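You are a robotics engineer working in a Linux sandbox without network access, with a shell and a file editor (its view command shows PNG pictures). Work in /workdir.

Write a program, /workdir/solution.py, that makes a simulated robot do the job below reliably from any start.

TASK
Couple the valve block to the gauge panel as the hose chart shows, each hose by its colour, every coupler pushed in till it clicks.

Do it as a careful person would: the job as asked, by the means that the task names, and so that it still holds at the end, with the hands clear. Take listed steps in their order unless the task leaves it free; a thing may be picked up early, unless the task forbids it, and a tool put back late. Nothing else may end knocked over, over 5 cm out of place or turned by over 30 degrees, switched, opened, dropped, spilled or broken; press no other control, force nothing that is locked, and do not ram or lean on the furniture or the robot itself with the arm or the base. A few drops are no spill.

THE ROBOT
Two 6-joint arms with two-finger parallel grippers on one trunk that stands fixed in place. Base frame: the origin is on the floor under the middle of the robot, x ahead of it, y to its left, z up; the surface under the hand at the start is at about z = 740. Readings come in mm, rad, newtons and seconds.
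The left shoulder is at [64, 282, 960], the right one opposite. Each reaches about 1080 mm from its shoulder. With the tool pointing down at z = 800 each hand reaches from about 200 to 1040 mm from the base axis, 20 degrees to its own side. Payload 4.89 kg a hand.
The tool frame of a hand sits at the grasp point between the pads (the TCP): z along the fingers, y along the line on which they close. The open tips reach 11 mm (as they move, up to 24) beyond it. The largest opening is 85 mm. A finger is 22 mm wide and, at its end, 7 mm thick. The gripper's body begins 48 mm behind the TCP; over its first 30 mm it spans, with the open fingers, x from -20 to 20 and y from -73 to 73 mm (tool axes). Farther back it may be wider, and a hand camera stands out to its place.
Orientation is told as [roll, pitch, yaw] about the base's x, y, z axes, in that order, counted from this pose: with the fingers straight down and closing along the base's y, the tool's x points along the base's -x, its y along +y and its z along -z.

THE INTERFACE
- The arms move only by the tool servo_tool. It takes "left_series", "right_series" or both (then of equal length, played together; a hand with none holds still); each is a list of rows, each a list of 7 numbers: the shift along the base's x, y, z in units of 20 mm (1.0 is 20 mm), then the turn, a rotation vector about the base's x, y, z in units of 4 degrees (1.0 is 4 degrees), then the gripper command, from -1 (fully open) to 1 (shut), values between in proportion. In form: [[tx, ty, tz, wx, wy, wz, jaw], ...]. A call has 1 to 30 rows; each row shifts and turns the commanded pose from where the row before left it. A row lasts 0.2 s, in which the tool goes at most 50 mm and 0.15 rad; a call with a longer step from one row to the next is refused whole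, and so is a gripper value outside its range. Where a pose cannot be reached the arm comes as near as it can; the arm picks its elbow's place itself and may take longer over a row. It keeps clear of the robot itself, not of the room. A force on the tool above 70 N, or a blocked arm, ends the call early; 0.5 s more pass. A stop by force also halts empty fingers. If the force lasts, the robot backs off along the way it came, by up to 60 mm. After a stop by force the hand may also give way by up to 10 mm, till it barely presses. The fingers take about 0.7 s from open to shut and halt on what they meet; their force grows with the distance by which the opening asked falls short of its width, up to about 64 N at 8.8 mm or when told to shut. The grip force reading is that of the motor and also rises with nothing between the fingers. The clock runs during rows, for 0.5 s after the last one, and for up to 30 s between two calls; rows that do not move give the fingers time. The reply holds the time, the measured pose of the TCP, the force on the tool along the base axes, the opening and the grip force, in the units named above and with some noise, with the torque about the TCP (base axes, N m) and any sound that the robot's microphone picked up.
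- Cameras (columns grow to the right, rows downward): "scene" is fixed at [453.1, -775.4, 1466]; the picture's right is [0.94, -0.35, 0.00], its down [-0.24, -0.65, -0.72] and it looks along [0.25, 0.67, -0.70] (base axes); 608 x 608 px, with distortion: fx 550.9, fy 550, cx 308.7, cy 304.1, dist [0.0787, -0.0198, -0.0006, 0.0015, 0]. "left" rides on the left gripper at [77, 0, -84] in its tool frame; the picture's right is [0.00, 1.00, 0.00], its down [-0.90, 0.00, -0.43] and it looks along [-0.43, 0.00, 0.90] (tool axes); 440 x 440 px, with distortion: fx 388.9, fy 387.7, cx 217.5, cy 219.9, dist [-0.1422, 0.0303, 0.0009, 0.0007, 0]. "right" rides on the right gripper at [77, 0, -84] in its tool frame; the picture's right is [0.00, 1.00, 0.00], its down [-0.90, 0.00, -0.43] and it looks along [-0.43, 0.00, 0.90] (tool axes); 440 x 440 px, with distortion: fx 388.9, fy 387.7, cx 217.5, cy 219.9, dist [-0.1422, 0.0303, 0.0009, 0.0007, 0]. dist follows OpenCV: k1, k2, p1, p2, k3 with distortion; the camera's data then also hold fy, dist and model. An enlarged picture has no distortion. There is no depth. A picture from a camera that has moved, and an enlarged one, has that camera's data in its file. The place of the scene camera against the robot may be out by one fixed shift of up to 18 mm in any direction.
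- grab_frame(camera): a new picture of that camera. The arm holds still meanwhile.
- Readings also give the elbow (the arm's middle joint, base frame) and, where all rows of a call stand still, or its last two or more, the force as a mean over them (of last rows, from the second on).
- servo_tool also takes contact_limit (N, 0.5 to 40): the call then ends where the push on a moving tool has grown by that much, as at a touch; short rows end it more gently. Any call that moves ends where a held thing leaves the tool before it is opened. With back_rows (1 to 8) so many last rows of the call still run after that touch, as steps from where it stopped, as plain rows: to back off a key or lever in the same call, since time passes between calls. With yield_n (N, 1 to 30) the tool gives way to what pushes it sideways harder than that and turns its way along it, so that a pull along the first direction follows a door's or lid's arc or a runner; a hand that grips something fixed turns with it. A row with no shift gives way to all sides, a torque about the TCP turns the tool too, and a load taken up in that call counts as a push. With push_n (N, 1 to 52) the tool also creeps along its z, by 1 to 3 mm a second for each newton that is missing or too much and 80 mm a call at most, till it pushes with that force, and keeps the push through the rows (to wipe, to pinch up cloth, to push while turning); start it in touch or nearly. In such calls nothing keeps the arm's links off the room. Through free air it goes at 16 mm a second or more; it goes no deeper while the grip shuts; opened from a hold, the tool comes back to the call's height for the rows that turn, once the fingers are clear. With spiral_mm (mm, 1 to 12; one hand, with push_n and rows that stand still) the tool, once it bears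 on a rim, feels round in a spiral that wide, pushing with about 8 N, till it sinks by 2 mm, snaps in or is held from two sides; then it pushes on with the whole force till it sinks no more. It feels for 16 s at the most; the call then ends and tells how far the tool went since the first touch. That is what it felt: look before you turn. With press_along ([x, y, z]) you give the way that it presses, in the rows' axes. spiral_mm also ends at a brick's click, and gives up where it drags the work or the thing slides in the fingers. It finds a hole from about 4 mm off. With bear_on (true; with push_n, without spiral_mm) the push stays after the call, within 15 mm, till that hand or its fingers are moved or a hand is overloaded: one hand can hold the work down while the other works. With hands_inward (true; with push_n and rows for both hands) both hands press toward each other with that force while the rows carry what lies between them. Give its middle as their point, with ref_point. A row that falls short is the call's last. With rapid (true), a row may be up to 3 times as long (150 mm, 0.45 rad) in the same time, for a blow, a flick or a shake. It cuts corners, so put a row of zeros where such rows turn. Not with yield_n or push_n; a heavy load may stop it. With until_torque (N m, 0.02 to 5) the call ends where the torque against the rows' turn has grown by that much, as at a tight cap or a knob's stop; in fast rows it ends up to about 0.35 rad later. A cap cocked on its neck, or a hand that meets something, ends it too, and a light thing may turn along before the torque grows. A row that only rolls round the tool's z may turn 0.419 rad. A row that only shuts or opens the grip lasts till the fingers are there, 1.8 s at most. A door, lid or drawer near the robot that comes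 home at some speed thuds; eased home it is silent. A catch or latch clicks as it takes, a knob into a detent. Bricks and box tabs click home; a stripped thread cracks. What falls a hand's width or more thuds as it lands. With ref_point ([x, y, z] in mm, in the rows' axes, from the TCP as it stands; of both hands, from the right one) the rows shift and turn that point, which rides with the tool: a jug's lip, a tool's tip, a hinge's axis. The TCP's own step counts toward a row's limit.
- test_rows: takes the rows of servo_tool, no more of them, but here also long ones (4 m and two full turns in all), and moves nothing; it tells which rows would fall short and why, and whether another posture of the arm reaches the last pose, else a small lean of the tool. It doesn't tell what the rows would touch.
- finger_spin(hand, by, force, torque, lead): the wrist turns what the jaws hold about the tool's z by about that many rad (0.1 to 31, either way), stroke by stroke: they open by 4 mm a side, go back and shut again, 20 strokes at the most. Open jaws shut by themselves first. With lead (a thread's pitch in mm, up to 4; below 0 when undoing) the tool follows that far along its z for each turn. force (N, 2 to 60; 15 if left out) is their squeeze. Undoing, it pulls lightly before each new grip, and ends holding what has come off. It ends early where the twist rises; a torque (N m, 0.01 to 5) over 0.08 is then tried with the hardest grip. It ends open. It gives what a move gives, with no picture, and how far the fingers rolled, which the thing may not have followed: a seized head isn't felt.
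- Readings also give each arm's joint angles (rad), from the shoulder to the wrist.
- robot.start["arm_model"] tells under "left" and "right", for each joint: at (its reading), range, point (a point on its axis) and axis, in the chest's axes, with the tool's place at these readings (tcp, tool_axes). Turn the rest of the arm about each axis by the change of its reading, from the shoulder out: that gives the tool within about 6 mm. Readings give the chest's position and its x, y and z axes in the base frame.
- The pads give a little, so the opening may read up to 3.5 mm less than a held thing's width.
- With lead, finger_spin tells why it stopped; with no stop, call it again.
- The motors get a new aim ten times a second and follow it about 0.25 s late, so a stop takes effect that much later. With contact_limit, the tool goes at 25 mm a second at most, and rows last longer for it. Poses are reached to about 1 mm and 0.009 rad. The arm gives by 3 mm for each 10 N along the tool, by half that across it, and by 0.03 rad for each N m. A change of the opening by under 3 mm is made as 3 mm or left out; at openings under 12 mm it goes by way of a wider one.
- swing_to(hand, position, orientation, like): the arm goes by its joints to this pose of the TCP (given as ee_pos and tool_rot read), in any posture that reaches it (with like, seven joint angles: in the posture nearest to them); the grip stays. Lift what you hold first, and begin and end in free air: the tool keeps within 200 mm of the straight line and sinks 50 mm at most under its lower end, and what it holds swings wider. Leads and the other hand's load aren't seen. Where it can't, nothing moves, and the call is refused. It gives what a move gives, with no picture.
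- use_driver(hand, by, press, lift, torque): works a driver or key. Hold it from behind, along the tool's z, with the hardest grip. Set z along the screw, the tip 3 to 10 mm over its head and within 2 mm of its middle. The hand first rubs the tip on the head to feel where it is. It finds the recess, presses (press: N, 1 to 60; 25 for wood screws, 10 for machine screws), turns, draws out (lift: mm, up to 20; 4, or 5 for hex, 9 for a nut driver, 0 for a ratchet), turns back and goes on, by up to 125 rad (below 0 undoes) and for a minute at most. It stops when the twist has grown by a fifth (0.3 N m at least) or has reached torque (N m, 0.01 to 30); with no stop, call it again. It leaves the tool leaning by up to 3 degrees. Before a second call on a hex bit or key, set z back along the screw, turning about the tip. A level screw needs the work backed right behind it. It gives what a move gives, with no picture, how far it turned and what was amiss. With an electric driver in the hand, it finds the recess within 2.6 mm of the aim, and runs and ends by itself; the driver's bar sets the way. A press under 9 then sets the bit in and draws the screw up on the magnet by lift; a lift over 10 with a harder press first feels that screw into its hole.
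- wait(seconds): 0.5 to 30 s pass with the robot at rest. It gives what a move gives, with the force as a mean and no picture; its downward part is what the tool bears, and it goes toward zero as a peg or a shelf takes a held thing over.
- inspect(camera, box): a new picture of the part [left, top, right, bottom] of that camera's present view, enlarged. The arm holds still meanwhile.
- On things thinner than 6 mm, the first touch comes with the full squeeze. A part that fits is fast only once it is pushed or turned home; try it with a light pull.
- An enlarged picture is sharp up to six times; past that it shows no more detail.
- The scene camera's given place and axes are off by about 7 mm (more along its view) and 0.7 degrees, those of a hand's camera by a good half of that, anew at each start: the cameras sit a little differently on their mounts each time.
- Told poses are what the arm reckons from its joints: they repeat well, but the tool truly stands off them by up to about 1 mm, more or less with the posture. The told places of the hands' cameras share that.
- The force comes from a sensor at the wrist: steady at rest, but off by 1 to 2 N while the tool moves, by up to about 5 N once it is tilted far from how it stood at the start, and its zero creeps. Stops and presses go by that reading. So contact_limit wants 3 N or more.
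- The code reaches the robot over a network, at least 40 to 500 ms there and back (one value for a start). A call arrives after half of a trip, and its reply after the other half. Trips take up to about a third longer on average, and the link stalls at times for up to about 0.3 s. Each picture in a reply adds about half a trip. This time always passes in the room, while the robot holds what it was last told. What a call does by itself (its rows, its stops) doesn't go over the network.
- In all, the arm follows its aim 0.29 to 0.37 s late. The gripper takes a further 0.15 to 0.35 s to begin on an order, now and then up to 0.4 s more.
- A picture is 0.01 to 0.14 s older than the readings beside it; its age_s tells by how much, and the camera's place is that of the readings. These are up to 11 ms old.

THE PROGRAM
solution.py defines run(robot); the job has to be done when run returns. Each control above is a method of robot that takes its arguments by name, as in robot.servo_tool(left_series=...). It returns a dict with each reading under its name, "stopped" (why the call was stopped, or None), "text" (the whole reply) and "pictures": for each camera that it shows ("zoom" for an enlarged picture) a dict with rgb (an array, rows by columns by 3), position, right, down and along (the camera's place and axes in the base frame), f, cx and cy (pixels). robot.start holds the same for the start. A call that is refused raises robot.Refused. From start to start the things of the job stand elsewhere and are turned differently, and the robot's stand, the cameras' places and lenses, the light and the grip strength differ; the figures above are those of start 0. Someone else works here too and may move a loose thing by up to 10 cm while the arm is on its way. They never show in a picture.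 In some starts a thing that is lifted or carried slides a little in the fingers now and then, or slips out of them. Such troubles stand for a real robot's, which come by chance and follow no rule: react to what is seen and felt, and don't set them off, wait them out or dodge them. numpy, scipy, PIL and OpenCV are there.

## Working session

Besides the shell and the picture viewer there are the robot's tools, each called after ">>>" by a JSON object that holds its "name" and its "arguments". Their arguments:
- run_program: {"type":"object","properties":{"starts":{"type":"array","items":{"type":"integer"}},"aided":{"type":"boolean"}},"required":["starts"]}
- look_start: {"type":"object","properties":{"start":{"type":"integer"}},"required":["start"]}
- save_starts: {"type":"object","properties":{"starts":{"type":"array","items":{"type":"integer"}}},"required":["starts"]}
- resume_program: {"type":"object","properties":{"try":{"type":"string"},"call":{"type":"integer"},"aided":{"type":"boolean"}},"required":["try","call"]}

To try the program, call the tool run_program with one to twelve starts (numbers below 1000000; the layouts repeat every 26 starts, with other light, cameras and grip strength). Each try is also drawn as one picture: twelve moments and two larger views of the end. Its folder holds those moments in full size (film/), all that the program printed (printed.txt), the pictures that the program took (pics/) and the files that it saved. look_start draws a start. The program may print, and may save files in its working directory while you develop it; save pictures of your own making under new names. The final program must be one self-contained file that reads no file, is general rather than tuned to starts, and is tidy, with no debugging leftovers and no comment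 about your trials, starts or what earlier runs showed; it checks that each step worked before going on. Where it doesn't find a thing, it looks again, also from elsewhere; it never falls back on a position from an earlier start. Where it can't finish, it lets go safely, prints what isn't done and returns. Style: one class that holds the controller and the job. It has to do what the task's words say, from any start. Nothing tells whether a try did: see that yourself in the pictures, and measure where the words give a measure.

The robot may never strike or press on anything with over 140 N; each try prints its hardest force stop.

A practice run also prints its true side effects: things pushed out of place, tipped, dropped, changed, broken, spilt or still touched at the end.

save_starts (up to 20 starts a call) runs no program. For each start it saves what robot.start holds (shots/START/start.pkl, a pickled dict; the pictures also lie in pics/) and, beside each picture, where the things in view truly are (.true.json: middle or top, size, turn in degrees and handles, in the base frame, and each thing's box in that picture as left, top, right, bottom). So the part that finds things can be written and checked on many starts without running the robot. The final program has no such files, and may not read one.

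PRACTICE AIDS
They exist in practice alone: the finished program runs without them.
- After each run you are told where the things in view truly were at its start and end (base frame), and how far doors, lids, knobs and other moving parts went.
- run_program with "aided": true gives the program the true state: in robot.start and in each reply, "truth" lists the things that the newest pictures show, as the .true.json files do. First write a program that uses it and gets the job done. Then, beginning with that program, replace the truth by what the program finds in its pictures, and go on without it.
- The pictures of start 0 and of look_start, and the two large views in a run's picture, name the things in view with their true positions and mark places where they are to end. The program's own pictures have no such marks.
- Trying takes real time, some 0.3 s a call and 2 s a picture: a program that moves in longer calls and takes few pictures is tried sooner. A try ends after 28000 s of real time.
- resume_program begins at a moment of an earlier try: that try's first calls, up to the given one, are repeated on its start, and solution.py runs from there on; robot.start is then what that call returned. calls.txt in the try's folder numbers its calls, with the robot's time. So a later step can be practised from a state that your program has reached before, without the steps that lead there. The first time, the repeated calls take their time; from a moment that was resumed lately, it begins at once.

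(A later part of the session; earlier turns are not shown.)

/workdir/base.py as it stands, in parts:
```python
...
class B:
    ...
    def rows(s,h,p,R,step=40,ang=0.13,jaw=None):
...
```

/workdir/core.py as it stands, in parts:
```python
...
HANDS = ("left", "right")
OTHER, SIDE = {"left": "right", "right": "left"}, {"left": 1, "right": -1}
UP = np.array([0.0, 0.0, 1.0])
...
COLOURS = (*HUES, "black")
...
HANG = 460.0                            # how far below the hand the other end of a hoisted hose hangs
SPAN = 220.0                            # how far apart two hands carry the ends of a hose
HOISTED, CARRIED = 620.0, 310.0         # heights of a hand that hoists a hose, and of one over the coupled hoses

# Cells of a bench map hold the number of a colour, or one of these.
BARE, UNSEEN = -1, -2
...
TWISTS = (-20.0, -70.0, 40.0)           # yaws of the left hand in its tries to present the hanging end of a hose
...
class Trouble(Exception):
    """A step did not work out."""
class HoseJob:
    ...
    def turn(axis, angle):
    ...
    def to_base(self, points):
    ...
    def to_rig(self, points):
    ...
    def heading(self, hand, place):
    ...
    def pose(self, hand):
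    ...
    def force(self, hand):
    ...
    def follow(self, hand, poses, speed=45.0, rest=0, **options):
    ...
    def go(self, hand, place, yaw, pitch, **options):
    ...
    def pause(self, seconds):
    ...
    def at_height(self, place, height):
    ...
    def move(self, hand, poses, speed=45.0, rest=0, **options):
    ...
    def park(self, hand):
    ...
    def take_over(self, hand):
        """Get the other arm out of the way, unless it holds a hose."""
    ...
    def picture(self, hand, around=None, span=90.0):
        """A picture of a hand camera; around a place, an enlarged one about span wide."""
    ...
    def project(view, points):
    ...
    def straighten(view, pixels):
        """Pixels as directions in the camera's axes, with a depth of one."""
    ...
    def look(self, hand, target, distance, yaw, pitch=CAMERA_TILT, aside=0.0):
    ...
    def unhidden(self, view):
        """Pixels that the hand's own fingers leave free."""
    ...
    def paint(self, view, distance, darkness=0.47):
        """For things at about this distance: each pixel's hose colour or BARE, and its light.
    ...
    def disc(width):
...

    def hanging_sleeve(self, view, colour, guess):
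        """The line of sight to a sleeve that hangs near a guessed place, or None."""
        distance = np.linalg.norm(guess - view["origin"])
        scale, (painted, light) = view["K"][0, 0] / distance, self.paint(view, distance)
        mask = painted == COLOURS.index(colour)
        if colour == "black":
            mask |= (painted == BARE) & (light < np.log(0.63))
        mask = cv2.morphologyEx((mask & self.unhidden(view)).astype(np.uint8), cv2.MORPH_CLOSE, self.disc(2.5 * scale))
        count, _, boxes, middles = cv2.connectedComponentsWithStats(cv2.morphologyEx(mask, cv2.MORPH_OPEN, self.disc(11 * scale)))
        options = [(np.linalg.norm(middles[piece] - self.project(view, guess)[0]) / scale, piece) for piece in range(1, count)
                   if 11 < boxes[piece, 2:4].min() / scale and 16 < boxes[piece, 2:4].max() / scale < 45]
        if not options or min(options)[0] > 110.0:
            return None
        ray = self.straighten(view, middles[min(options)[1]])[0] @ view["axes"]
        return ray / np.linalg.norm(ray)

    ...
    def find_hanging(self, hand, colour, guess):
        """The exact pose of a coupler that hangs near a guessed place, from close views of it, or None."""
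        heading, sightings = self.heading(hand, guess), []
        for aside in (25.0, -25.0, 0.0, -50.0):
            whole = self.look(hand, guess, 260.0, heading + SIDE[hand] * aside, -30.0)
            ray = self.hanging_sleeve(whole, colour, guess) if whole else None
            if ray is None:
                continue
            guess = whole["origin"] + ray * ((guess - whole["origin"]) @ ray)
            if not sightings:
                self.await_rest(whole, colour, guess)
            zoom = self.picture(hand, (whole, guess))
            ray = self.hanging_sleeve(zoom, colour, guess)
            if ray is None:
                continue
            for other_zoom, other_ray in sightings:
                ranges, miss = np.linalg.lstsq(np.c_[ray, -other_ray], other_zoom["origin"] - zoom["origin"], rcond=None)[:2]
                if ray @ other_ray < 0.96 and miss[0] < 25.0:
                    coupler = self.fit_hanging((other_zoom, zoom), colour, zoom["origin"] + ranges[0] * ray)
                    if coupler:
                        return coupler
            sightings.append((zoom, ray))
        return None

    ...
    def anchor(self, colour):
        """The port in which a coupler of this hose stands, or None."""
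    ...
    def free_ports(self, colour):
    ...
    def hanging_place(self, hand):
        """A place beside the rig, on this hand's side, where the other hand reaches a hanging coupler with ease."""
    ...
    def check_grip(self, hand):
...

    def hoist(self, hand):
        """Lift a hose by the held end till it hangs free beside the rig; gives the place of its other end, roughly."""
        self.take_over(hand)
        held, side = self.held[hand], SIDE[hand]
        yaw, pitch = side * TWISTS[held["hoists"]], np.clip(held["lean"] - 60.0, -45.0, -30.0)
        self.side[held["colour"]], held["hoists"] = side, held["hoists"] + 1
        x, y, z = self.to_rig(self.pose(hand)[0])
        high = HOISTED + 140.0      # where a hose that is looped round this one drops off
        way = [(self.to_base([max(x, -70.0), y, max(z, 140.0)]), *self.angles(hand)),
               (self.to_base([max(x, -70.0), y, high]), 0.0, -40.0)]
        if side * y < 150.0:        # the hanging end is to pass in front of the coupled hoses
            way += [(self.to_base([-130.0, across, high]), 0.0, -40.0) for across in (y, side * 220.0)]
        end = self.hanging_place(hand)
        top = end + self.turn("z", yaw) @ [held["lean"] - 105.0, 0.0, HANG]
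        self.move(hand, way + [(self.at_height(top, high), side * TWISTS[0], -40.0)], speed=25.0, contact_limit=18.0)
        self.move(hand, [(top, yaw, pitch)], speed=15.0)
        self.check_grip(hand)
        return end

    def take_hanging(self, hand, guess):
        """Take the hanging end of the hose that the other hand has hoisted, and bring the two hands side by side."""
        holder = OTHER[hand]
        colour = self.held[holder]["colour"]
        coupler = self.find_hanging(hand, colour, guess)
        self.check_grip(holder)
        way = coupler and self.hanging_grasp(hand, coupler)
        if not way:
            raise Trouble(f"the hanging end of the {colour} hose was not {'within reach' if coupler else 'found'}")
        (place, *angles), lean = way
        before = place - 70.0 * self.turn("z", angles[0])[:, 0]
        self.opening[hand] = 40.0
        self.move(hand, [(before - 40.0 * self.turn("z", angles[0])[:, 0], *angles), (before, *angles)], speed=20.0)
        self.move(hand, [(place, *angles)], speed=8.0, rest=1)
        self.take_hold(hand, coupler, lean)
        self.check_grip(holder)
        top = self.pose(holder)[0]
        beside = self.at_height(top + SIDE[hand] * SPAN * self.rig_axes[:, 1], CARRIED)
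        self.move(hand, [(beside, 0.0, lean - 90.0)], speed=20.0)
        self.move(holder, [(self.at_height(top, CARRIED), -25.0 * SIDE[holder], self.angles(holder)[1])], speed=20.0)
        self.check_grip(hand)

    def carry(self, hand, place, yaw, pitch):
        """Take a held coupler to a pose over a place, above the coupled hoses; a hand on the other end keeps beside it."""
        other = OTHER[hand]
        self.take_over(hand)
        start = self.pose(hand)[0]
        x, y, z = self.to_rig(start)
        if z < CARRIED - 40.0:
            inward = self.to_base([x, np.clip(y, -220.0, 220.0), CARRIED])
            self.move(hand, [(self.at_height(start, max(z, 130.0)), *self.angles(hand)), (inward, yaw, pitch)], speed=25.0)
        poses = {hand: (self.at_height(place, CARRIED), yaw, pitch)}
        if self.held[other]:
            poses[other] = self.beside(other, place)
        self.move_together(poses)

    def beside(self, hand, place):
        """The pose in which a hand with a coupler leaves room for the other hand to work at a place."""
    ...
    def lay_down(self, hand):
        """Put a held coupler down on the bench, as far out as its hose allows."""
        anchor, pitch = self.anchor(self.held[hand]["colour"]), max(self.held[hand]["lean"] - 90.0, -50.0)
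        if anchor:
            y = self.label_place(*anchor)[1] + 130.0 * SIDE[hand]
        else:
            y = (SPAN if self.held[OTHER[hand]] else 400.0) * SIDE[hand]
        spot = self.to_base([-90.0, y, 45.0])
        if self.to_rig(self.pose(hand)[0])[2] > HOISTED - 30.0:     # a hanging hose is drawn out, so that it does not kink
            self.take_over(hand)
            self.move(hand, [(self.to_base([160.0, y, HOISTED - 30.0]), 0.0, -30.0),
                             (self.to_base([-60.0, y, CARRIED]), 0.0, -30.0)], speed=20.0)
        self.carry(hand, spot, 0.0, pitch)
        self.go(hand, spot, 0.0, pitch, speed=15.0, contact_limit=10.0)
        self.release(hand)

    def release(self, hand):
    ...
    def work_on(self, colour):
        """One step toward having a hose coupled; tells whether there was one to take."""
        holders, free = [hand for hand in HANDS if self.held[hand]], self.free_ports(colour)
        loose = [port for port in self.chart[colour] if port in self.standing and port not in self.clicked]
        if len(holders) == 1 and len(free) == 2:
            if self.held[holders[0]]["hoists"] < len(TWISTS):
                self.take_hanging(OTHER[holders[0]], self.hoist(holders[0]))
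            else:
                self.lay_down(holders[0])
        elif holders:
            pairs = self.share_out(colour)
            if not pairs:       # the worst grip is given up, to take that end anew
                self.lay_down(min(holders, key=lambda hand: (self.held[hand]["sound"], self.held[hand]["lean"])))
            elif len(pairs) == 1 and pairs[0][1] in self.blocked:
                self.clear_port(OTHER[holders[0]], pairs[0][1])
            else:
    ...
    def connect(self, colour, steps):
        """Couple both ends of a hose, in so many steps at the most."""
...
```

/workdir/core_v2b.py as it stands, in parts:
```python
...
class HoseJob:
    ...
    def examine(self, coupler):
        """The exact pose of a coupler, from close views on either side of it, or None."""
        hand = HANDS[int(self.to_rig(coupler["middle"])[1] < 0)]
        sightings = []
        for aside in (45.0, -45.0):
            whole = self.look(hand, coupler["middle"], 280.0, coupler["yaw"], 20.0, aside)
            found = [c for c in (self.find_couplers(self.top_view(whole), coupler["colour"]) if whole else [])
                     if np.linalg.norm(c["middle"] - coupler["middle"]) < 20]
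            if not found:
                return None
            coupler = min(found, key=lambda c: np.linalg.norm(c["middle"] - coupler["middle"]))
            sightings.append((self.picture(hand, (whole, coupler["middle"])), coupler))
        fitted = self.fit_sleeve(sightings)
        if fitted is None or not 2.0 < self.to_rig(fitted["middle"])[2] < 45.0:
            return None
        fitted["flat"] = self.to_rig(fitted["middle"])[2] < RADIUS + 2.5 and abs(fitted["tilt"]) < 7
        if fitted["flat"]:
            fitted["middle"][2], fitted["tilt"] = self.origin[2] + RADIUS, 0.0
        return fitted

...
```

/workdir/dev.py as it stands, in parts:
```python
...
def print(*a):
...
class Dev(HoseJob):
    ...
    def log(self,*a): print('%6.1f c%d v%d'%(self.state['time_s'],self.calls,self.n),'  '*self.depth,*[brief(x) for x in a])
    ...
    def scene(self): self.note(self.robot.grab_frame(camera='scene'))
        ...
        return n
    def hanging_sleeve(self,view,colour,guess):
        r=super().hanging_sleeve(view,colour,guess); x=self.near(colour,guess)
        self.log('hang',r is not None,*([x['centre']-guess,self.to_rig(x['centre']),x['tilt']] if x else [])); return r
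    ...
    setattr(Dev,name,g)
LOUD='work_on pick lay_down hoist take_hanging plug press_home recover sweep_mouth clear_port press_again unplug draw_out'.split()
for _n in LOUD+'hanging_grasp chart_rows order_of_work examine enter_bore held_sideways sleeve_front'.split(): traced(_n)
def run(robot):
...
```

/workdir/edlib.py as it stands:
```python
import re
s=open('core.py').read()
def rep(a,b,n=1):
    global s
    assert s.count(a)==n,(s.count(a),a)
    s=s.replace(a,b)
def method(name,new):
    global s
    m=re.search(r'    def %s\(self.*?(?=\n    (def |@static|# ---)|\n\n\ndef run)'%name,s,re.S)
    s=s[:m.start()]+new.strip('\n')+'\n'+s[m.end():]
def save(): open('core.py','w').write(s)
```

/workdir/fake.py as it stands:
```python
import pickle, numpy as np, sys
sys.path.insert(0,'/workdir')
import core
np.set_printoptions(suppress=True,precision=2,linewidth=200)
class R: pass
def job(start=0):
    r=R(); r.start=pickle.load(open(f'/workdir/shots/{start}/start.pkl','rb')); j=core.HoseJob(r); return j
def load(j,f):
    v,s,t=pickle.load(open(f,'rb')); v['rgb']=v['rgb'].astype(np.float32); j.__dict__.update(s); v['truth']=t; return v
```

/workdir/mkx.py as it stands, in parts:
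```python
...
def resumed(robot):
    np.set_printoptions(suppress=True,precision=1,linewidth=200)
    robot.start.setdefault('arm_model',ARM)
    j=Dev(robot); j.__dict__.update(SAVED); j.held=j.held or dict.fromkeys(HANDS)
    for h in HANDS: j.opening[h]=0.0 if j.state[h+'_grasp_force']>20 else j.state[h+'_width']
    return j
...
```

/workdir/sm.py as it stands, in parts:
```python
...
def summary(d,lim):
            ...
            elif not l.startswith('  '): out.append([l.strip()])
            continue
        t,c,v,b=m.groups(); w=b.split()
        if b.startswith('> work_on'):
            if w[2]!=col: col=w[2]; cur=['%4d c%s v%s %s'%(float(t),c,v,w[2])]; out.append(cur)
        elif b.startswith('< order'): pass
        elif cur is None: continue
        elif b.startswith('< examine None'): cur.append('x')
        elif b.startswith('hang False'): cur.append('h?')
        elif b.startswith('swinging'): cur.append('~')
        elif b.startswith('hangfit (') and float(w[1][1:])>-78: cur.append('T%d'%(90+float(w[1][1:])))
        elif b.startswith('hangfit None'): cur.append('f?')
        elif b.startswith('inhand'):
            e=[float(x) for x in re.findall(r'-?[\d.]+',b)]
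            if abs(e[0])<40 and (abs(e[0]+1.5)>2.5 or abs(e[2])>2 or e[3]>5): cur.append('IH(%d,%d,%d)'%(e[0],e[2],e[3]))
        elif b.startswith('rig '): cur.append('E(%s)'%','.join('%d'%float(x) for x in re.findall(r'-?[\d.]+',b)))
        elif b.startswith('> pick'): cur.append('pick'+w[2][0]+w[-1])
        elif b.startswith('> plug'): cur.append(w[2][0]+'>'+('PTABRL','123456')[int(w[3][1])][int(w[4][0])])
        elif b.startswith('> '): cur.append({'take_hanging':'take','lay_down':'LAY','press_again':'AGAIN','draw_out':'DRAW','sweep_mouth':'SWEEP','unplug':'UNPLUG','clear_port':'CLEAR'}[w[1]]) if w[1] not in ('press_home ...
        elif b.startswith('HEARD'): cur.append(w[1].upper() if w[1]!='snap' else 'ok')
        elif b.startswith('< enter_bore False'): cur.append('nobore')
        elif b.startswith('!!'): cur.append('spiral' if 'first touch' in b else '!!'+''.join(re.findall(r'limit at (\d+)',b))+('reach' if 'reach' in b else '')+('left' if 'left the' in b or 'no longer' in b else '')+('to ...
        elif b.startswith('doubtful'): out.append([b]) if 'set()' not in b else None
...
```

View /workdir/v/a.png

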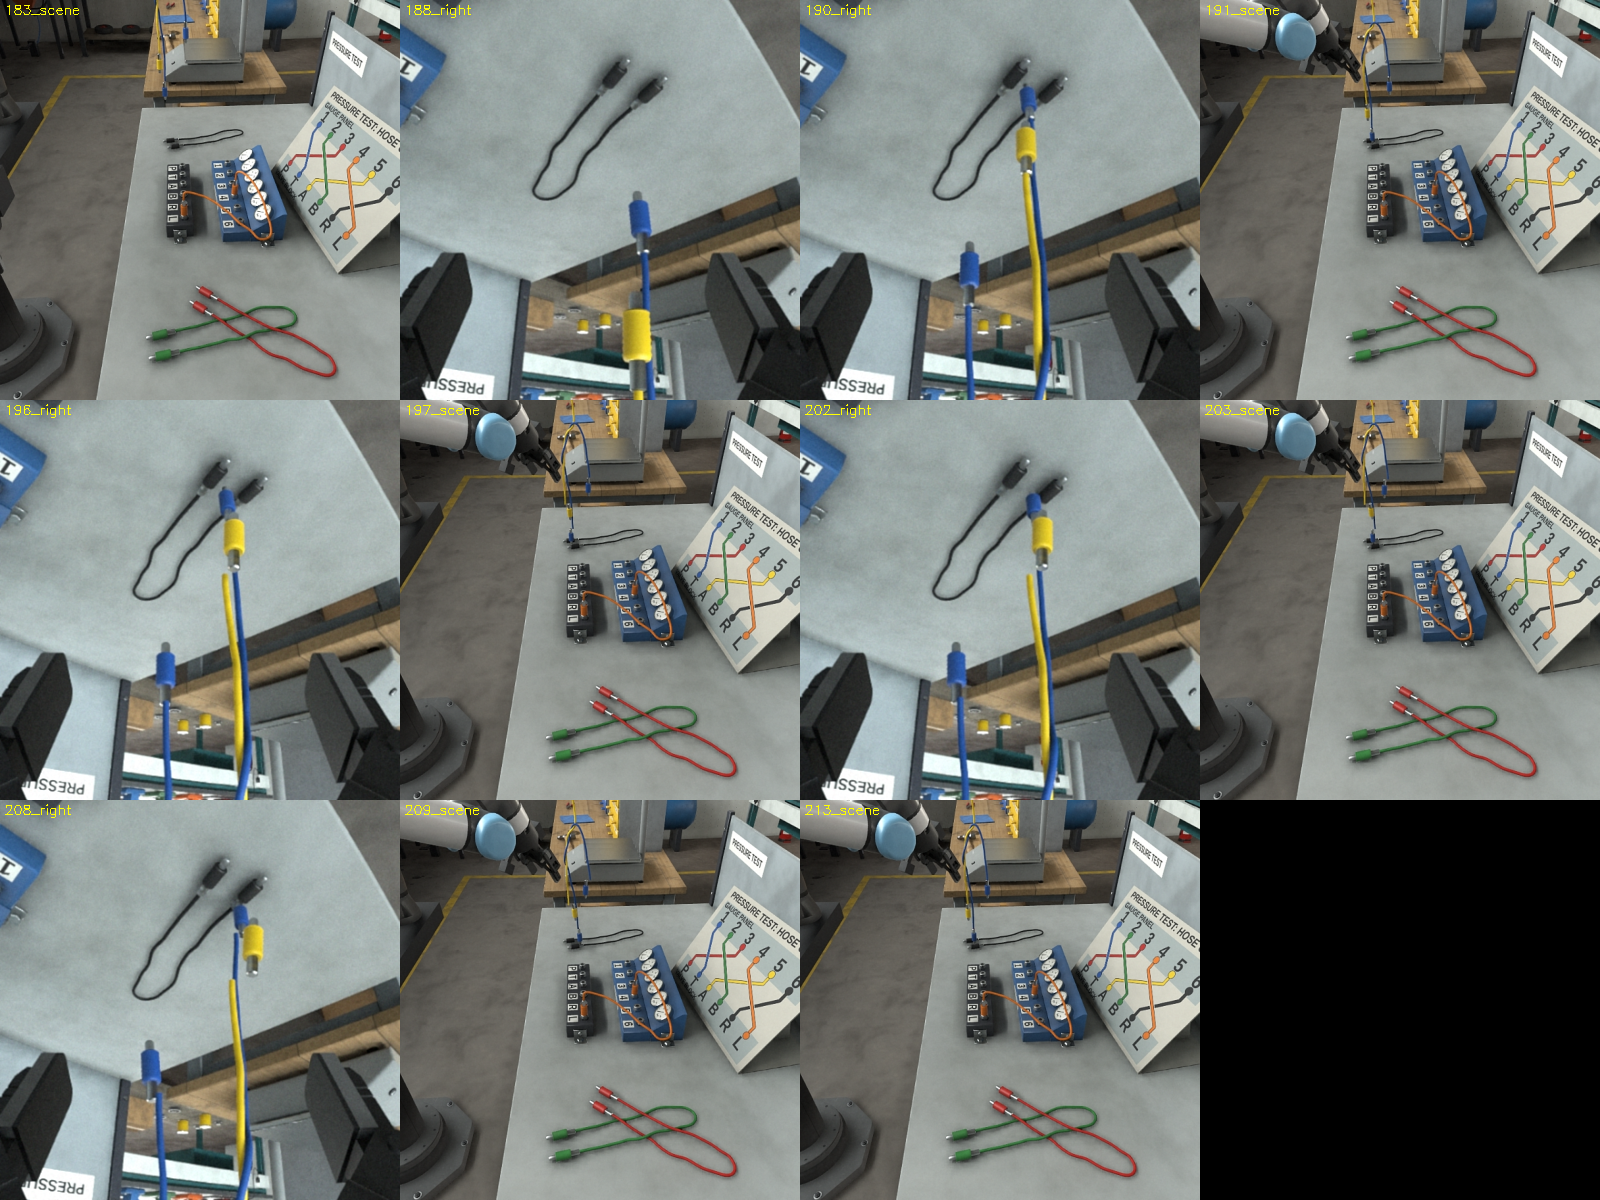

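>>> {"name": "resume_program", "arguments": {"try": "027_start52", "call": 244}}

```text
start 52: the program ran to its end; ended at 549 s after 31 calls; force stops 0; side effects: th blue b is still touched; picture: runs/029_start52/film.png
truly, at the start (base frame, mm): red test hose middle [862.0, -336.0, 743.0]; red coupler middle [711.0, -310.0, 748.0], turned -92.0 degrees; red coupler middle [710.0, -350.0, 748.0], turned -92.0 degrees; blue test hose middle [831.0, 292.0, 745.0]; blue coupler middle [730.0, 408.0, 748.0], turned -126.0 degrees; blue coupler middle [705.0, 377.0, 748.0], turned -132.0 degrees; yellow test hose middle [770.0, 177.0, 743.0]; yellow coupler middle [619.0, 203.0, 748.0], turned -92.0 degrees; yellow coupler middle [616.0, 163.0, 748.0], turned -92.0 degrees; green test hose middle [743.0, -470.0, 743.0]; green coupler middle [590.0, -459.0, 748.0], turned -86.0 degrees; green coupler middle [592.0, -499.0, 748.0], turned -86.0 degrees; black test hose middle [861.0, 318.0, 745.0]; black coupler middle [708.0, 322.0, 748.0], turned -86.0 degrees; black coupler middle [714.0, 284.0, 748.0], turned -90.0 degrees; orange test hose middle [740.0, -259.0, 743.0]
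truly, at the end (base frame, mm): red test hose middle [862.0, -336.0, 743.0]; red coupler middle [711.0, -310.0, 748.0], turned -92.0 degrees; red coupler middle [710.0, -350.0, 748.0], turned -92.0 degrees; blue test hose middle [678.0, 271.0, 1153.0]; blue coupler middle [665.0, 236.0, 883.0], turned 42.0 degrees; blue coupler middle [646.0, 289.0, 1345.0], turned -110.0 degrees; yellow test hose middle [732.0, -120.0, 830.0]; yellow coupler middle [836.0, -111.0, 804.0], turned 44.0 degrees; yellow coupler middle [698.0, -7.0, 812.0], turned -96.0 degrees; green test hose middle [743.0, -470.0, 743.0]; green coupler middle [590.0, -459.0, 748.0], turned -86.0 degrees; green coupler middle [592.0, -499.0, 748.0], turned -86.0 degrees; black test hose middle [672.0, 267.0, 911.0]; black coupler middle [699.0, 288.0, 838.0], turned 78.0 degrees; black coupler middle [691.0, 303.0, 787.0], turned 35.0 degrees; orange test hose middle [831.0, -166.0, 844.0]
```

```bash
cd /workdir; python mo.py v/a.png 4 400 runs/029_start52/pics/*.png
```

```text
(no output)
```

View /workdir/v/a.png

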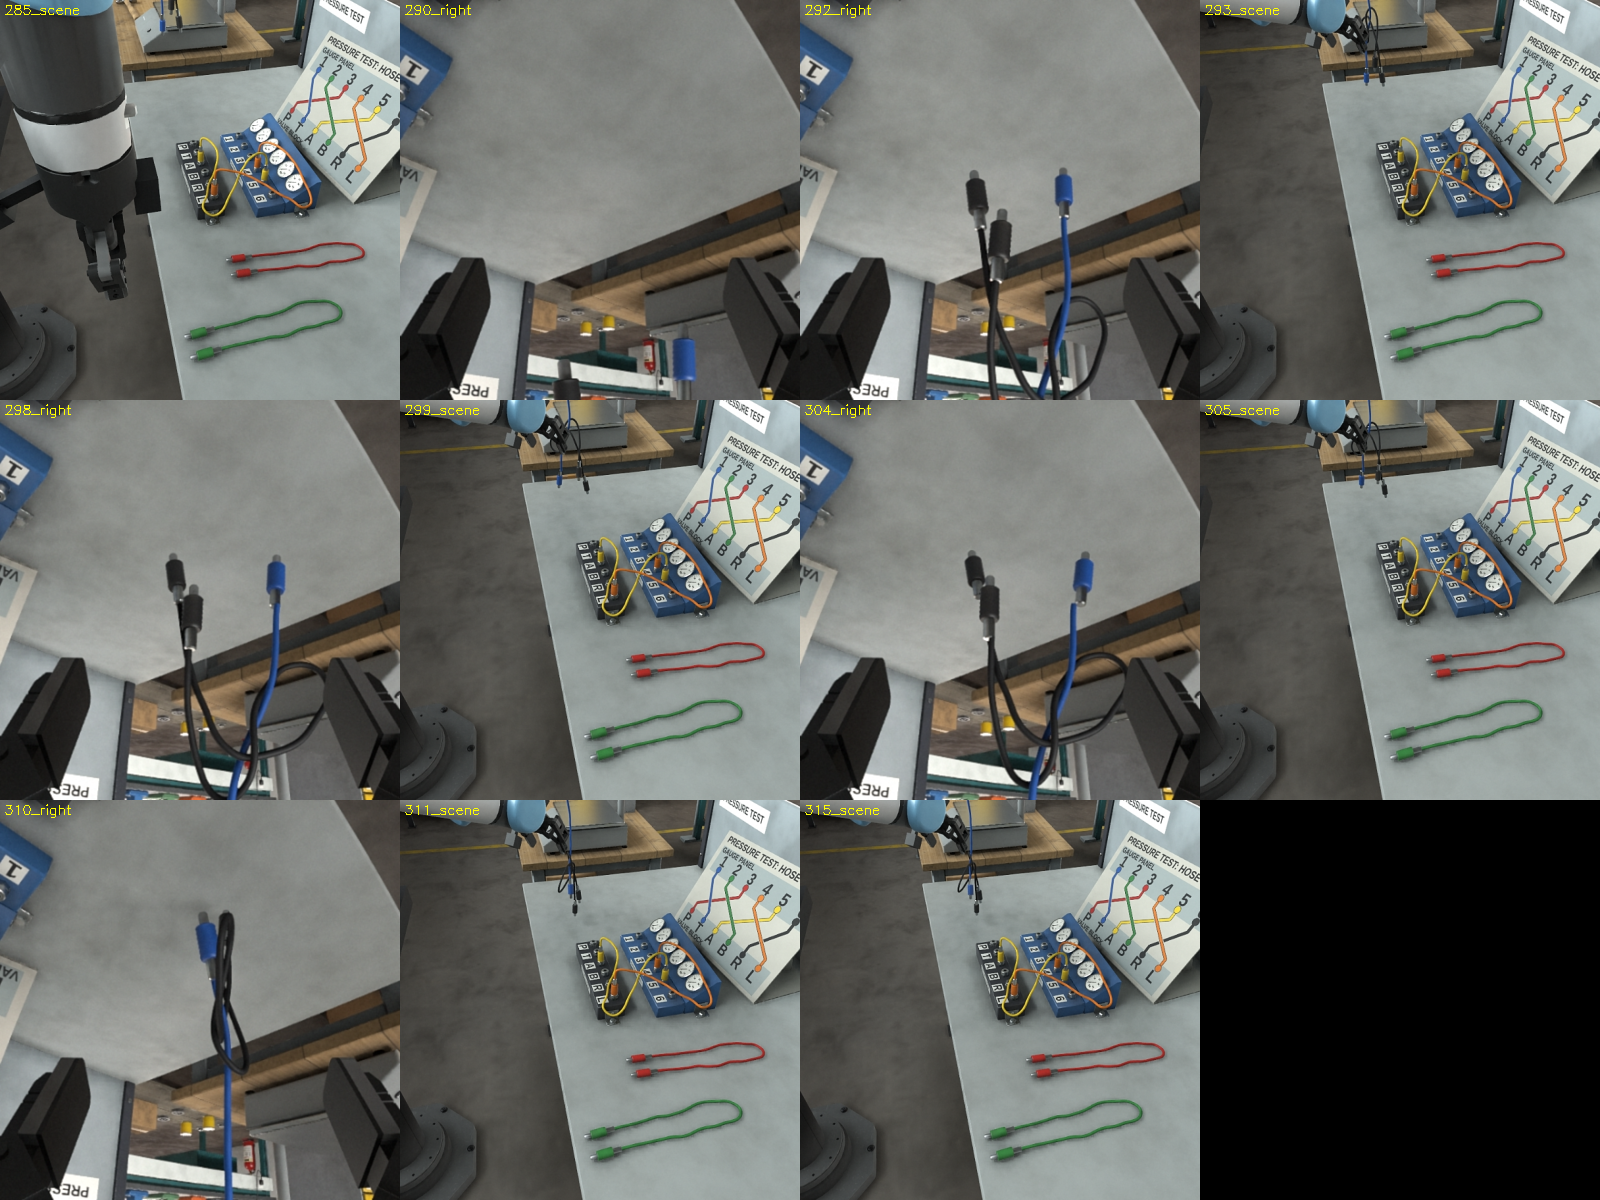

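```bash
cd /workdir && cat > ed13.py <<'EOF'
from edlib import *
rep('''HOISTED, CARRIED = 620.0, 310.0         # heights of a hand that hoists a hose, and of one over the coupled hoses
''','''HOISTED, CARRIED = 620.0, 310.0         # heights of a hand that hoists a hose, and of one over the coupled hoses
HIGHEST = 760.0                         # height of a hand whose hanging hose clears everything on the bench
''')
method('hanging_sleeve','''
    def hanging_sleeve(self, view, colour, guess, within=True):
        """The line of sight to a sleeve that hangs near a guessed place, or None."""
        distance = np.linalg.norm(guess - view["origin"])
        scale, (painted, light) = view["K"][0, 0] / distance, self.paint(view, distance)
        mask = painted == COLOURS.index(colour)
        if colour == "black":
            mask |= (painted == BARE) & (light < np.log(0.63))
        mask = cv2.morphologyEx((mask & within & self.unhidden(view)).astype(np.uint8), cv2.MORPH_CLOSE, self.disc(2.5 * scale))
        count, _, boxes, middles = cv2.connectedComponentsWithStats(cv2.morphologyEx(mask, cv2.MORPH_OPEN, self.disc(11 * scale)))
        options = [(np.linalg.norm(middles[piece] - self.project(view, guess)[0]) / scale, piece) for piece in range(1, count)
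                   if 11 < boxes[piece, 2:4].min() / scale and 16 < boxes[piece, 2:4].max() / scale < 45]
        if not options or min(options)[0] > 110.0:
            return None
        ray = self.straighten(view, middles[min(options)[1]])[0] @ view["axes"]
        return ray / np.linalg.norm(ray)

    def look_at_hanging(self, hand, guess, aside=25.0):
        return self.look(hand, guess, 260.0, self.heading(hand, guess) + SIDE[hand] * aside, -30.0)

    def find_rider(self, before, after, colour, guess):
        """The colour of a hose that has come down with a hoisted one between two views, and about where it ends; or None."""
        distance = np.linalg.norm(guess - after["origin"])
        scale, painted = after["K"][0, 0] / distance, [self.paint(view, distance)[0] for view in (before, after)]
        changed = np.abs(cv2.GaussianBlur(after["rgb"] - before["rgb"], (0, 0), scale)).max(2) > 14.0
        for layer in painted:
            own = cv2.morphologyEx((layer == COLOURS.index(colour)).astype(np.uint8), cv2.MORPH_CLOSE, self.disc(20 * scale))
            changed &= cv2.dilate(own, self.disc(3 * scale)) == 0
        area, rider = max((cv2.morphologyEx((changed & (painted[1] == number)).astype(np.uint8), cv2.MORPH_OPEN,
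                                            self.disc(2 * scale)).sum() / scale ** 2 * (not self.anchor(other)), other)
                          for number, other in enumerate(COLOURS))
        if area < 400.0:
            return None
        ray = self.hanging_sleeve(after, rider, guess, cv2.dilate(changed.astype(np.uint8), self.disc(8 * scale)) > 0)
        if ray is None:
            return rider, guess
        return rider, after["origin"] + ray * ((guess - after["origin"])[:2] @ ray[:2]) / (ray[:2] @ ray[:2])
''')
rep('''        heading, sightings = self.heading(hand, guess), []
        for aside in (25.0, -25.0, 0.0, -50.0):
            whole = self.look(hand, guess, 260.0, heading + SIDE[hand] * aside, -30.0)
''','''        sightings = []
        for aside in (25.0, -25.0, 0.0, -50.0):
            whole = self.look_at_hanging(hand, guess, aside)
''')
method('hoist','''
    def hoist(self, hand):
        """Lift a hose by the held end till it hangs free beside the rig; gives the colour and place of the end to take.

        That is its other end, or an end of a second hose that is wound round it.
        """
        self.take_over(hand)
        held, side = self.held[hand], SIDE[hand]
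        yaw, pitch = side * TWISTS[held["hoists"]], np.clip(held["lean"] - 60.0, -45.0, -30.0)
        self.side[held["colour"]], held["hoists"] = side, held["hoists"] + 1
        x, y, z = self.to_rig(self.pose(hand)[0])
        way = [(self.to_base([max(x, -70.0), y, max(z, 140.0)]), *self.angles(hand)),
               (self.to_base([max(x, -70.0), y, HIGHEST]), 0.0, -40.0)]
        if side * y < 150.0:        # the hanging end is to pass in front of the coupled hoses
            way += [(self.to_base([-130.0, across, HIGHEST]), 0.0, -40.0) for across in (y, side * 220.0)]
        end = self.hanging_place(hand)
        top = end + self.turn("z", yaw) @ [held["lean"] - 105.0, 0.0, HANG]
        self.move(hand, way + [(self.at_height(top, HIGHEST), side * TWISTS[0], -40.0)], speed=25.0, contact_limit=18.0)
        self.check_grip(hand)
        before = self.look_at_hanging(OTHER[hand], end)
        self.move(hand, [(top, yaw, pitch)], speed=15.0)
        self.check_grip(hand)
        rider = before and self.find_rider(before, self.picture(OTHER[hand]), held["colour"], end)
        if not rider:
            return held["colour"], end
        lift = np.clip(end[2] - rider[1][2], 0.0, HIGHEST - HOISTED) * UP
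        self.move(hand, [(top + lift, yaw, pitch)], speed=15.0)
        return rider[0], rider[1] + lift
''')
rep('''    def take_hanging(self, hand, guess):
        """Take the hanging end of the hose that the other hand has hoisted, and bring the two hands side by side."""
        holder = OTHER[hand]
        colour = self.held[holder]["colour"]
''','''    def take_hanging(self, hand, colour, guess):
        """Take an end that hangs below the other hand; two hands that then hold one hose are brought side by side."""
        holder = OTHER[hand]
''')
rep('''        self.check_grip(holder)
        top = self.pose(holder)[0]
''','''        self.check_grip(holder)
        if not self.paired():
            return self.part_hoses(holder)
        top = self.pose(holder)[0]
''')
rep('''    def carry(self, hand, place, yaw, pitch):''','''    def paired(self):
        """Whether the hands hold the two ends of one hose."""
        left, right = self.held.values()
        return bool(left and right) and left["colour"] == right["colour"]

    def part_hoses(self, hand):
        """Draw the hoses that the two hands hold out of each other, and lay down the one that this hand has hoisted."""
        other, side = OTHER[hand], SIDE[hand]
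        start, angles = self.pose(other)[0], self.angles(other)
        way = [(self.at_height(start, 450.0), *angles), (self.to_base([-70.0, side * 120.0, HOISTED + 70.0]), 0.0, -40.0),
               (self.to_base([-70.0, -side * 500.0, HIGHEST]), 0.0, -40.0)]
        apart = (self.go(hand, self.to_base([-70.0, side * 500.0, HIGHEST]), 0.0, -40.0, speed=25.0, contact_limit=12.0)
                 and self.follow(other, way, speed=25.0, contact_limit=12.0))
        if not apart:
            self.go(other, self.at_height(start, CARRIED), *angles, speed=15.0)
            self.release(other)
            raise Trouble("two hoses would not come apart")
        self.pause(10.0)
        self.lay_down(hand)

    def carry(self, hand, place, yaw, pitch):''')
rep('''        if self.held[other]:
            poses[other] = self.beside(other, place)''','''        if self.paired():
            poses[other] = self.beside(other, place)''')
rep('''(SPAN if self.held[OTHER[hand]] else 400.0)''','''(SPAN if self.paired() else 400.0)''')
rep('''        holders, free = [hand for hand in HANDS if self.held[hand]], self.free_ports(colour)
        loose = [port for port in self.chart[colour] if port in self.standing and port not in self.clicked]
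        if len(holders) == 1 and len(free) == 2:
            if self.held[holders[0]]["hoists"] < len(TWISTS):
                self.take_hanging(OTHER[holders[0]], self.hoist(holders[0]))
''','''        holders = sorted((hand for hand in HANDS if self.held[hand]), key=lambda hand: self.held[hand]["colour"] != colour)
        colour = self.held[holders[0]]["colour"] if holders else colour     # a hose that is in hand comes first
        loose = [port for port in self.chart[colour] if port in self.standing and port not in self.clicked]
        if len(holders) == 2 and not self.paired():
            self.lay_down(holders[0])
        elif len(holders) == 1 and not self.anchor(colour):
            if self.held[holders[0]]["hoists"] < len(TWISTS):
                self.take_hanging(OTHER[holders[0]], *self.hoist(holders[0]))
''')
save()
EOF
python ed13.py && python - <<'EOF'
import re
s=open('/workdir/dev.py').read()
s=s.replace("def hanging_sleeve(self,view,colour,guess):\n        r=super().hanging_sleeve(view,colour,guess);","def hanging_sleeve(self,view,colour,guess,*a):\n        r=super().hanging_sleeve(view,colour,guess,*a);")
s=s.replace("clear_port press_again","clear_port part_hoses press_again").replace("'hanging_grasp chart_rows","'find_rider hanging_grasp chart_rows")
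open('/workdir/dev.py','w').write(s)
s=open('/workdir/sm.py').read()
s=s.replace("'clear_port':'CLEAR'","'clear_port':'CLEAR','part_hoses':'PART'").replace("        elif b.startswith('hang False')","        elif b.startswith('< find_rider ('): cur.append('RIDER'+w[2])\n        elif b.startswith('hang False')")
open('/workdir/sm.py','w').write(s)
EOF
cat > t24.py <<'EOF'
from fake import *
from core import *
for d,s in (('runs/028_start57',5),('runs/029_start52',0)):
    j=job(s); a=load(j,d+'/v000.pkl'); b=load(j,d+'/v001.pkl'); end=j.hanging_place('left')
    r=j.find_rider(a,b,j.held['left']['colour'],end); print(end,r)
EOF
python t24.py
```

```text
[700.46 270.04 901.21] ('blue', array([712.65, 256.56, 968.67]))
[699.67 270.13 900.15] ('black', array([714.51, 253.91, 898.74]))
```

```bash
cd /workdir && cat > exp.py <<'EOF'
def run(robot):
    j=resumed(robot); colour=j.held['left']['colour']
    f=j.play
    def play(series,**o):
        r=f(series,**o)
        if j.held['left'] and j.held['right'] and not j.paired(): j.log('pf',j.to_rig(j.pose('left')[0]),j.force('left'),j.to_rig(j.pose('right')[0]),j.force('right')); j.scene()
        return r
    j.play=play
    try:
        j.connect(colour,8); j.park('left'); j.park('right')
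    except Exception: print(traceback.format_exc())
    j.scene(); j.log('END')
EOF
python mkx.py runs/027_start52/s0242.pkl exp.py
```

```text
(no output)
```

>>> {"name": "resume_program", "arguments": {"try": "027_start52", "call": 244}}

```text
start 52: the program ran to its end; ended at 734 s after 122 calls; force stops 0; side effects: th black a is still touched; th black b is still touched; th black hose is still touched; picture: runs/030_start52/film.png
truly, at the start (base frame, mm): red test hose middle [862.0, -336.0, 743.0]; red coupler middle [711.0, -310.0, 748.0], turned -92.0 degrees; red coupler middle [710.0, -350.0, 748.0], turned -92.0 degrees; blue test hose middle [831.0, 292.0, 745.0]; blue coupler middle [730.0, 408.0, 748.0], turned -126.0 degrees; blue coupler middle [705.0, 377.0, 748.0], turned -132.0 degrees; yellow test hose middle [770.0, 177.0, 743.0]; yellow coupler middle [619.0, 203.0, 748.0], turned -92.0 degrees; yellow coupler middle [616.0, 163.0, 748.0], turned -92.0 degrees; green test hose middle [743.0, -470.0, 743.0]; green coupler middle [590.0, -459.0, 748.0], turned -86.0 degrees; green coupler middle [592.0, -499.0, 748.0], turned -86.0 degrees; black test hose middle [861.0, 318.0, 745.0]; black coupler middle [708.0, 322.0, 748.0], turned -86.0 degrees; black coupler middle [714.0, 284.0, 748.0], turned -90.0 degrees; orange test hose middle [740.0, -259.0, 743.0]
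truly, at the end (base frame, mm): red test hose middle [862.0, -336.0, 743.0]; red coupler middle [711.0, -310.0, 748.0], turned -92.0 degrees; red coupler middle [710.0, -350.0, 748.0], turned -92.0 degrees; blue test hose middle [718.0, 257.0, 749.0]; yellow test hose middle [732.0, -120.0, 830.0]; yellow coupler middle [836.0, -111.0, 804.0], turned 44.0 degrees; yellow coupler middle [698.0, -7.0, 812.0], turned -96.0 degrees; green test hose middle [743.0, -470.0, 743.0]; green coupler middle [590.0, -459.0, 748.0], turned -86.0 degrees; green coupler middle [592.0, -499.0, 748.0], turned -86.0 degrees; black test hose middle [623.0, -227.0, 1105.0]; black coupler middle [673.0, -140.0, 1036.0], turned -58.0 degrees; black coupler middle [673.0, -352.0, 1035.0], turned -110.0 degrees; orange test hose middle [831.0, -166.0, 844.0]; orange coupler middle [836.0, -57.0, 804.0], turned 176.0 degrees; orange coupler middle [699.0, -145.0, 812.0], turned -91.0 degrees
```

```bash
cd /workdir && cut -c1-200 runs/030_start52/log.txt | grep -v " \. \| hang True" | head -90; python mo.py v/a.png 5 320 runs/030_start52/pics/*scene.png
```

```text
 484.6 c0 v0  > work_on blue
 484.6 c0 v0    > hoist left
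 494.5 c5 v2      < find_rider (black [ 703.5  259.4 1004.4]) cpu 0.07
 495.7 c6 v2    < hoist (black [ 703.5  259.4 1004.4]) cpu 0.12
 495.7 c6 v2    > take_hanging right black [ 703.5  259.4 1004.4]
 501.0 c15 v7      hang False
Trouble: the hanging end of the black hose was not found
 511.7 c31 v16  > recover
 516.5 c33 v16  > work_on blue
 516.5 c33 v16    > hoist left
 537.5 c39 v18      < find_rider (black [706.2 248.7 908. ]) cpu 0.07
 538.6 c40 v18    < hoist (black [706.2 248.7 908. ]) cpu 0.14
 538.6 c40 v18    > take_hanging right black [706.2 248.7 908. ]
 546.9 c52 v25      hangfit (-82.0 140.2 0.89 -0.38)
 546.9 c52 v25      < hanging_grasp (([694.5 244.3 922.3] 36.8 -34.8 -7.8) 57.0) cpu 0.02
 554.4 c55 v25      > part_hoses left
 563.2 c56 v25        pf [-70.7 500.  761.1] [-1.4 -1.4 -0.6] [ -5.2 274.1 181.5] [0.  0.5 0.2]
 612.4 c59 v25        pf [-70.4 499.9 760.9] [-1.5 -0.8 -0.6] [ -69.2 -500.3  760.1] [ 0.3  1.  -0.3]
 612.4 c60 v25        swinging
 623.2 c61 v25        > lay_down left
 631.5 c63 v25          pf [-59.3 400.9 308.7] [-1.3 -0.7 -0.1] [ -69.  -500.2  759.8] [ 0.2  0.9 -0.3]
 633.0 c65 v25          pf [-89.3 399.9 310. ] [-1.3 -1.1 -0.2] [ -69.  -500.1  759.9] [ 0.2  0.9 -0.4]
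 644.5 c67 v25          pf [-90.  399.8  45.6] [-1.5 -1.4  0.5] [ -69.  -500.2  759.9] [ 0.5  0.8 -0.4]
 646.0 c69 v25          pf [-89.9 399.9  44.7] [-1.7 -1.6  0.6] [ -69.1 -500.2  759.9] [ 0.3  0.7 -0.4]
 648.6 c72 v25  < work_on True cpu 1.03
 648.6 c72 v25  > work_on blue
 648.6 c72 v25    > hoist right
 669.8 c79 v27        hang False
 669.8 c79 v27      < find_rider (blue [ 671.3 -314.7  900.1]) cpu 0.08
 671.0 c80 v27    < hoist (blue [ 671.3 -314.7  900.1]) cpu 0.14
 671.0 c80 v27    > take_hanging left blue [ 671.3 -314.7  900.1]
 671.9 c82 v28      hang False
 674.3 c84 v29      hang False
 676.0 c86 v30      hang False
 678.3 c88 v31      hang False
Trouble: the hanging end of the blue hose was not found
 678.3 c89 v31  > recover
 682.0 c91 v31  > work_on blue
 682.0 c91 v31    > hoist right
 704.4 c98 v33      < find_rider None cpu 0.06
 704.4 c98 v33    < hoist (black [ 671.3 -314.7  900.1]) cpu 0.11
 704.4 c98 v33    > take_hanging left black [ 671.3 -314.7  900.1]
 707.0 c103 v36      swinging
 718.9 c114 v42      hangfit (-83.8 -119.2 0.92 -0.34)
 718.9 c114 v42      < hanging_grasp (([ 636.4 -293.8  931.4] -40.7 -31.8 6.0) 57.0) cpu 0.02
 733.4 c120 v42  < work_on True cpu 0.84
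 733.4 c120 v42  > work_on blue
 733.4 c120 v42    > plug left (1 5)
Traceback (most recent call last):
  File "solution.py", line 1662, in run
    j.connect(colour,8); j.park('left'); j.park('right')
    ~~~~~~~~~^^^^^^^^^^
  File "solution.py", line 1522, in connect
    if self.clicked.issuperset(self.chart[colour]) or self.attempt(self.work_on, colour) is False:
                                                      ~~~~~~~~~~~~^^^^^^^^^^^^^^^^^^^^^^
  File "solution.py", line 1513, in attempt
    return step(*arguments)
  File "solution.py", line 1637, in g
    try: r=f(self,*a,**k)
           ~^^^^^^^^^^^^^
  File "solution.py", line 1627, in work_on
    try: return super().work_on(colour)
                ~~~~~~~~~~~~~~~^^^^^^^^
  File "solution.py", line 1483, in work_on
    self.plug(*min(pairs, key=lambda pair: pair[1] in self.blocked))
    ~~~~~~~~~^^^^^^^^^^^^^^^^^^^^^^^^^^^^^^^^^^^^^^^^^^^^^^^^^^^^^^^
  File "solution.py", line 1637, in g
    try: r=f(self,*a,**k)
           ~^^^^^^^^^^^^^
  File "solution.py", line 1250, in plug
    detour = detours[self.balks[port] % len(detours)]
                     ~~~~~~~~~~^^^^^^
KeyError: (1, 5)

 733.4 c122 v42  END
```

View /workdir/v/a.png

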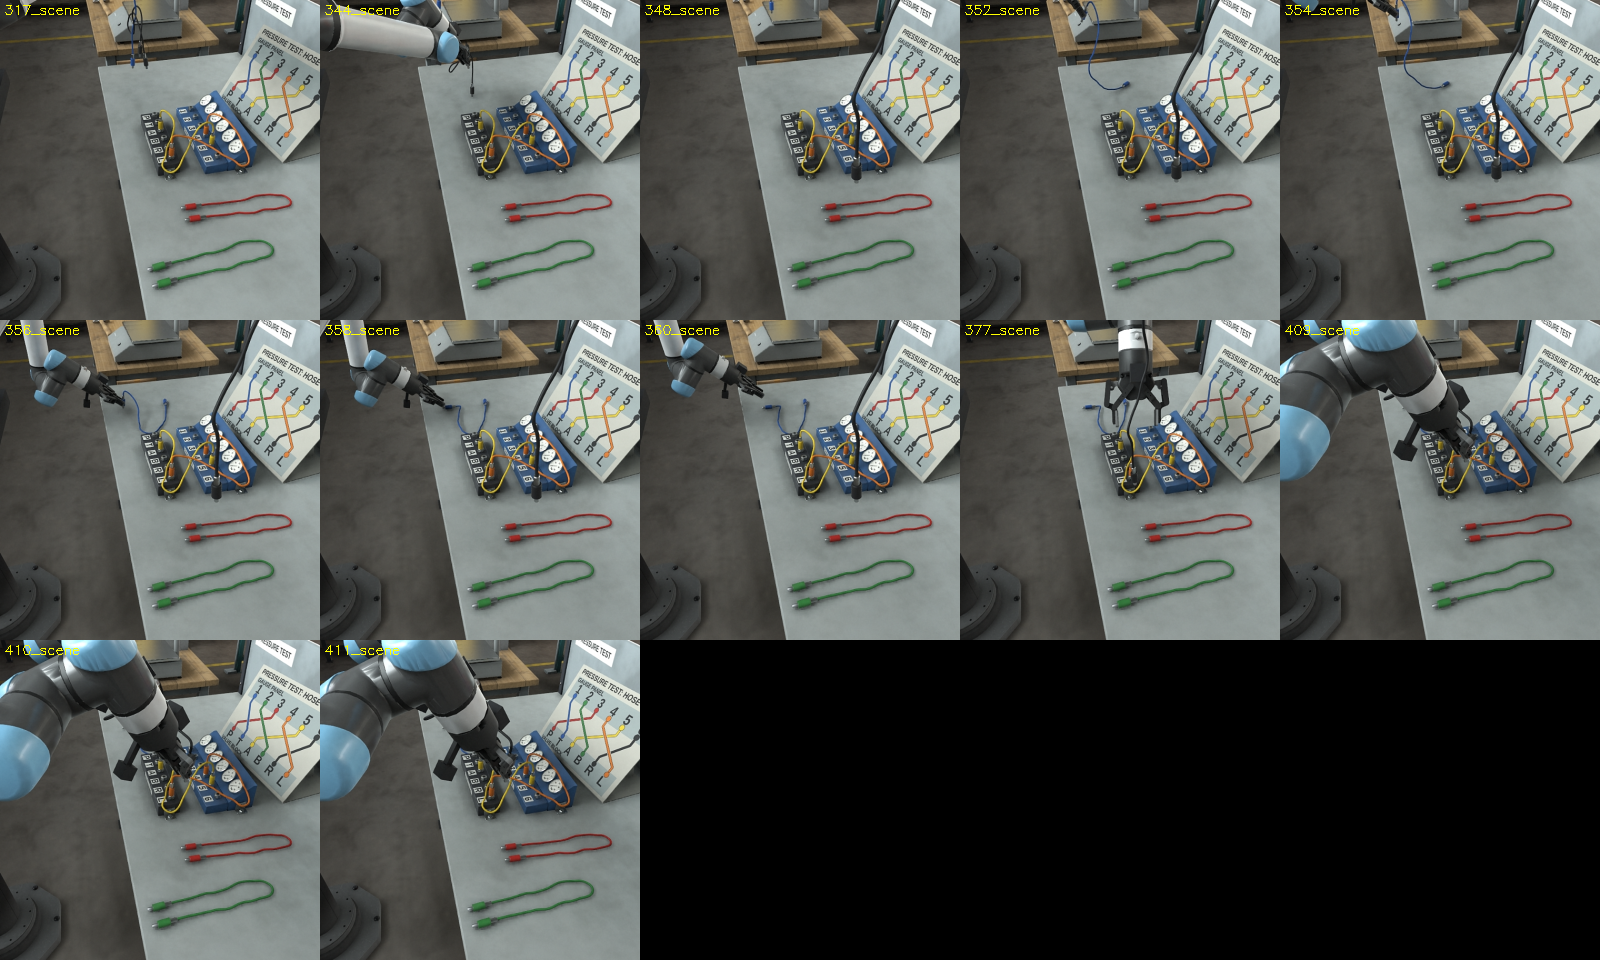

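```bash
cd /workdir && sed -i 's/j.held=j.held or dict.fromkeys(HANDS)/j.held=j.held or dict.fromkeys(HANDS); j.balks=Counter(j.balks)/' mkx.py && cat > t25.py <<'EOF'
# t25.py rundir n n ... : before, after, changed mask
from fake import *
from core import *
pal=np.array([[255,0,0],[255,128,0],[255,255,0],[0,200,0],[0,0,255],[0,0,0],[90,90,90],[200,200,200]],np.uint8)
d=sys.argv[1]; j=job(int(d.split('start')[1])%26); rows=[]
for n in map(int,sys.argv[2:]):
    a=load(j,f'{d}/v{n:03d}.pkl'); b=load(j,f'{d}/v{n+1:03d}.pkl'); h=[h for h in HANDS if j.held[h]][0]; end=j.hanging_place(h); colour=j.held[h]['colour']
    print(n,j.find_rider(a,b,colour,end),np.abs(a['origin']-b['origin']).max())
    scale=1.5; changed=np.abs(cv2.GaussianBlur(b["rgb"]-a["rgb"],(0,0),scale)).max(2)>14.0
    p=pal[j.paint(b,260.)[0]]; p[~changed]=255
    rows.append(np.hstack([a['rgb'].astype(np.uint8),b['rgb'].astype(np.uint8),p]))
cv2.imwrite('v/a.png',np.vstack(rows)[...,::-1])
EOF
python t25.py runs/030_start52 0 16 25
```

```text
0 ('black', array([ 703.49,  259.43, 1004.41])) 0.10027659742596029
16 ('black', array([706.23, 248.65, 908.03])) 0.2998334100500415
25 ('blue', array([ 671.27, -314.72,  900.15])) 0.19816230605005103
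```

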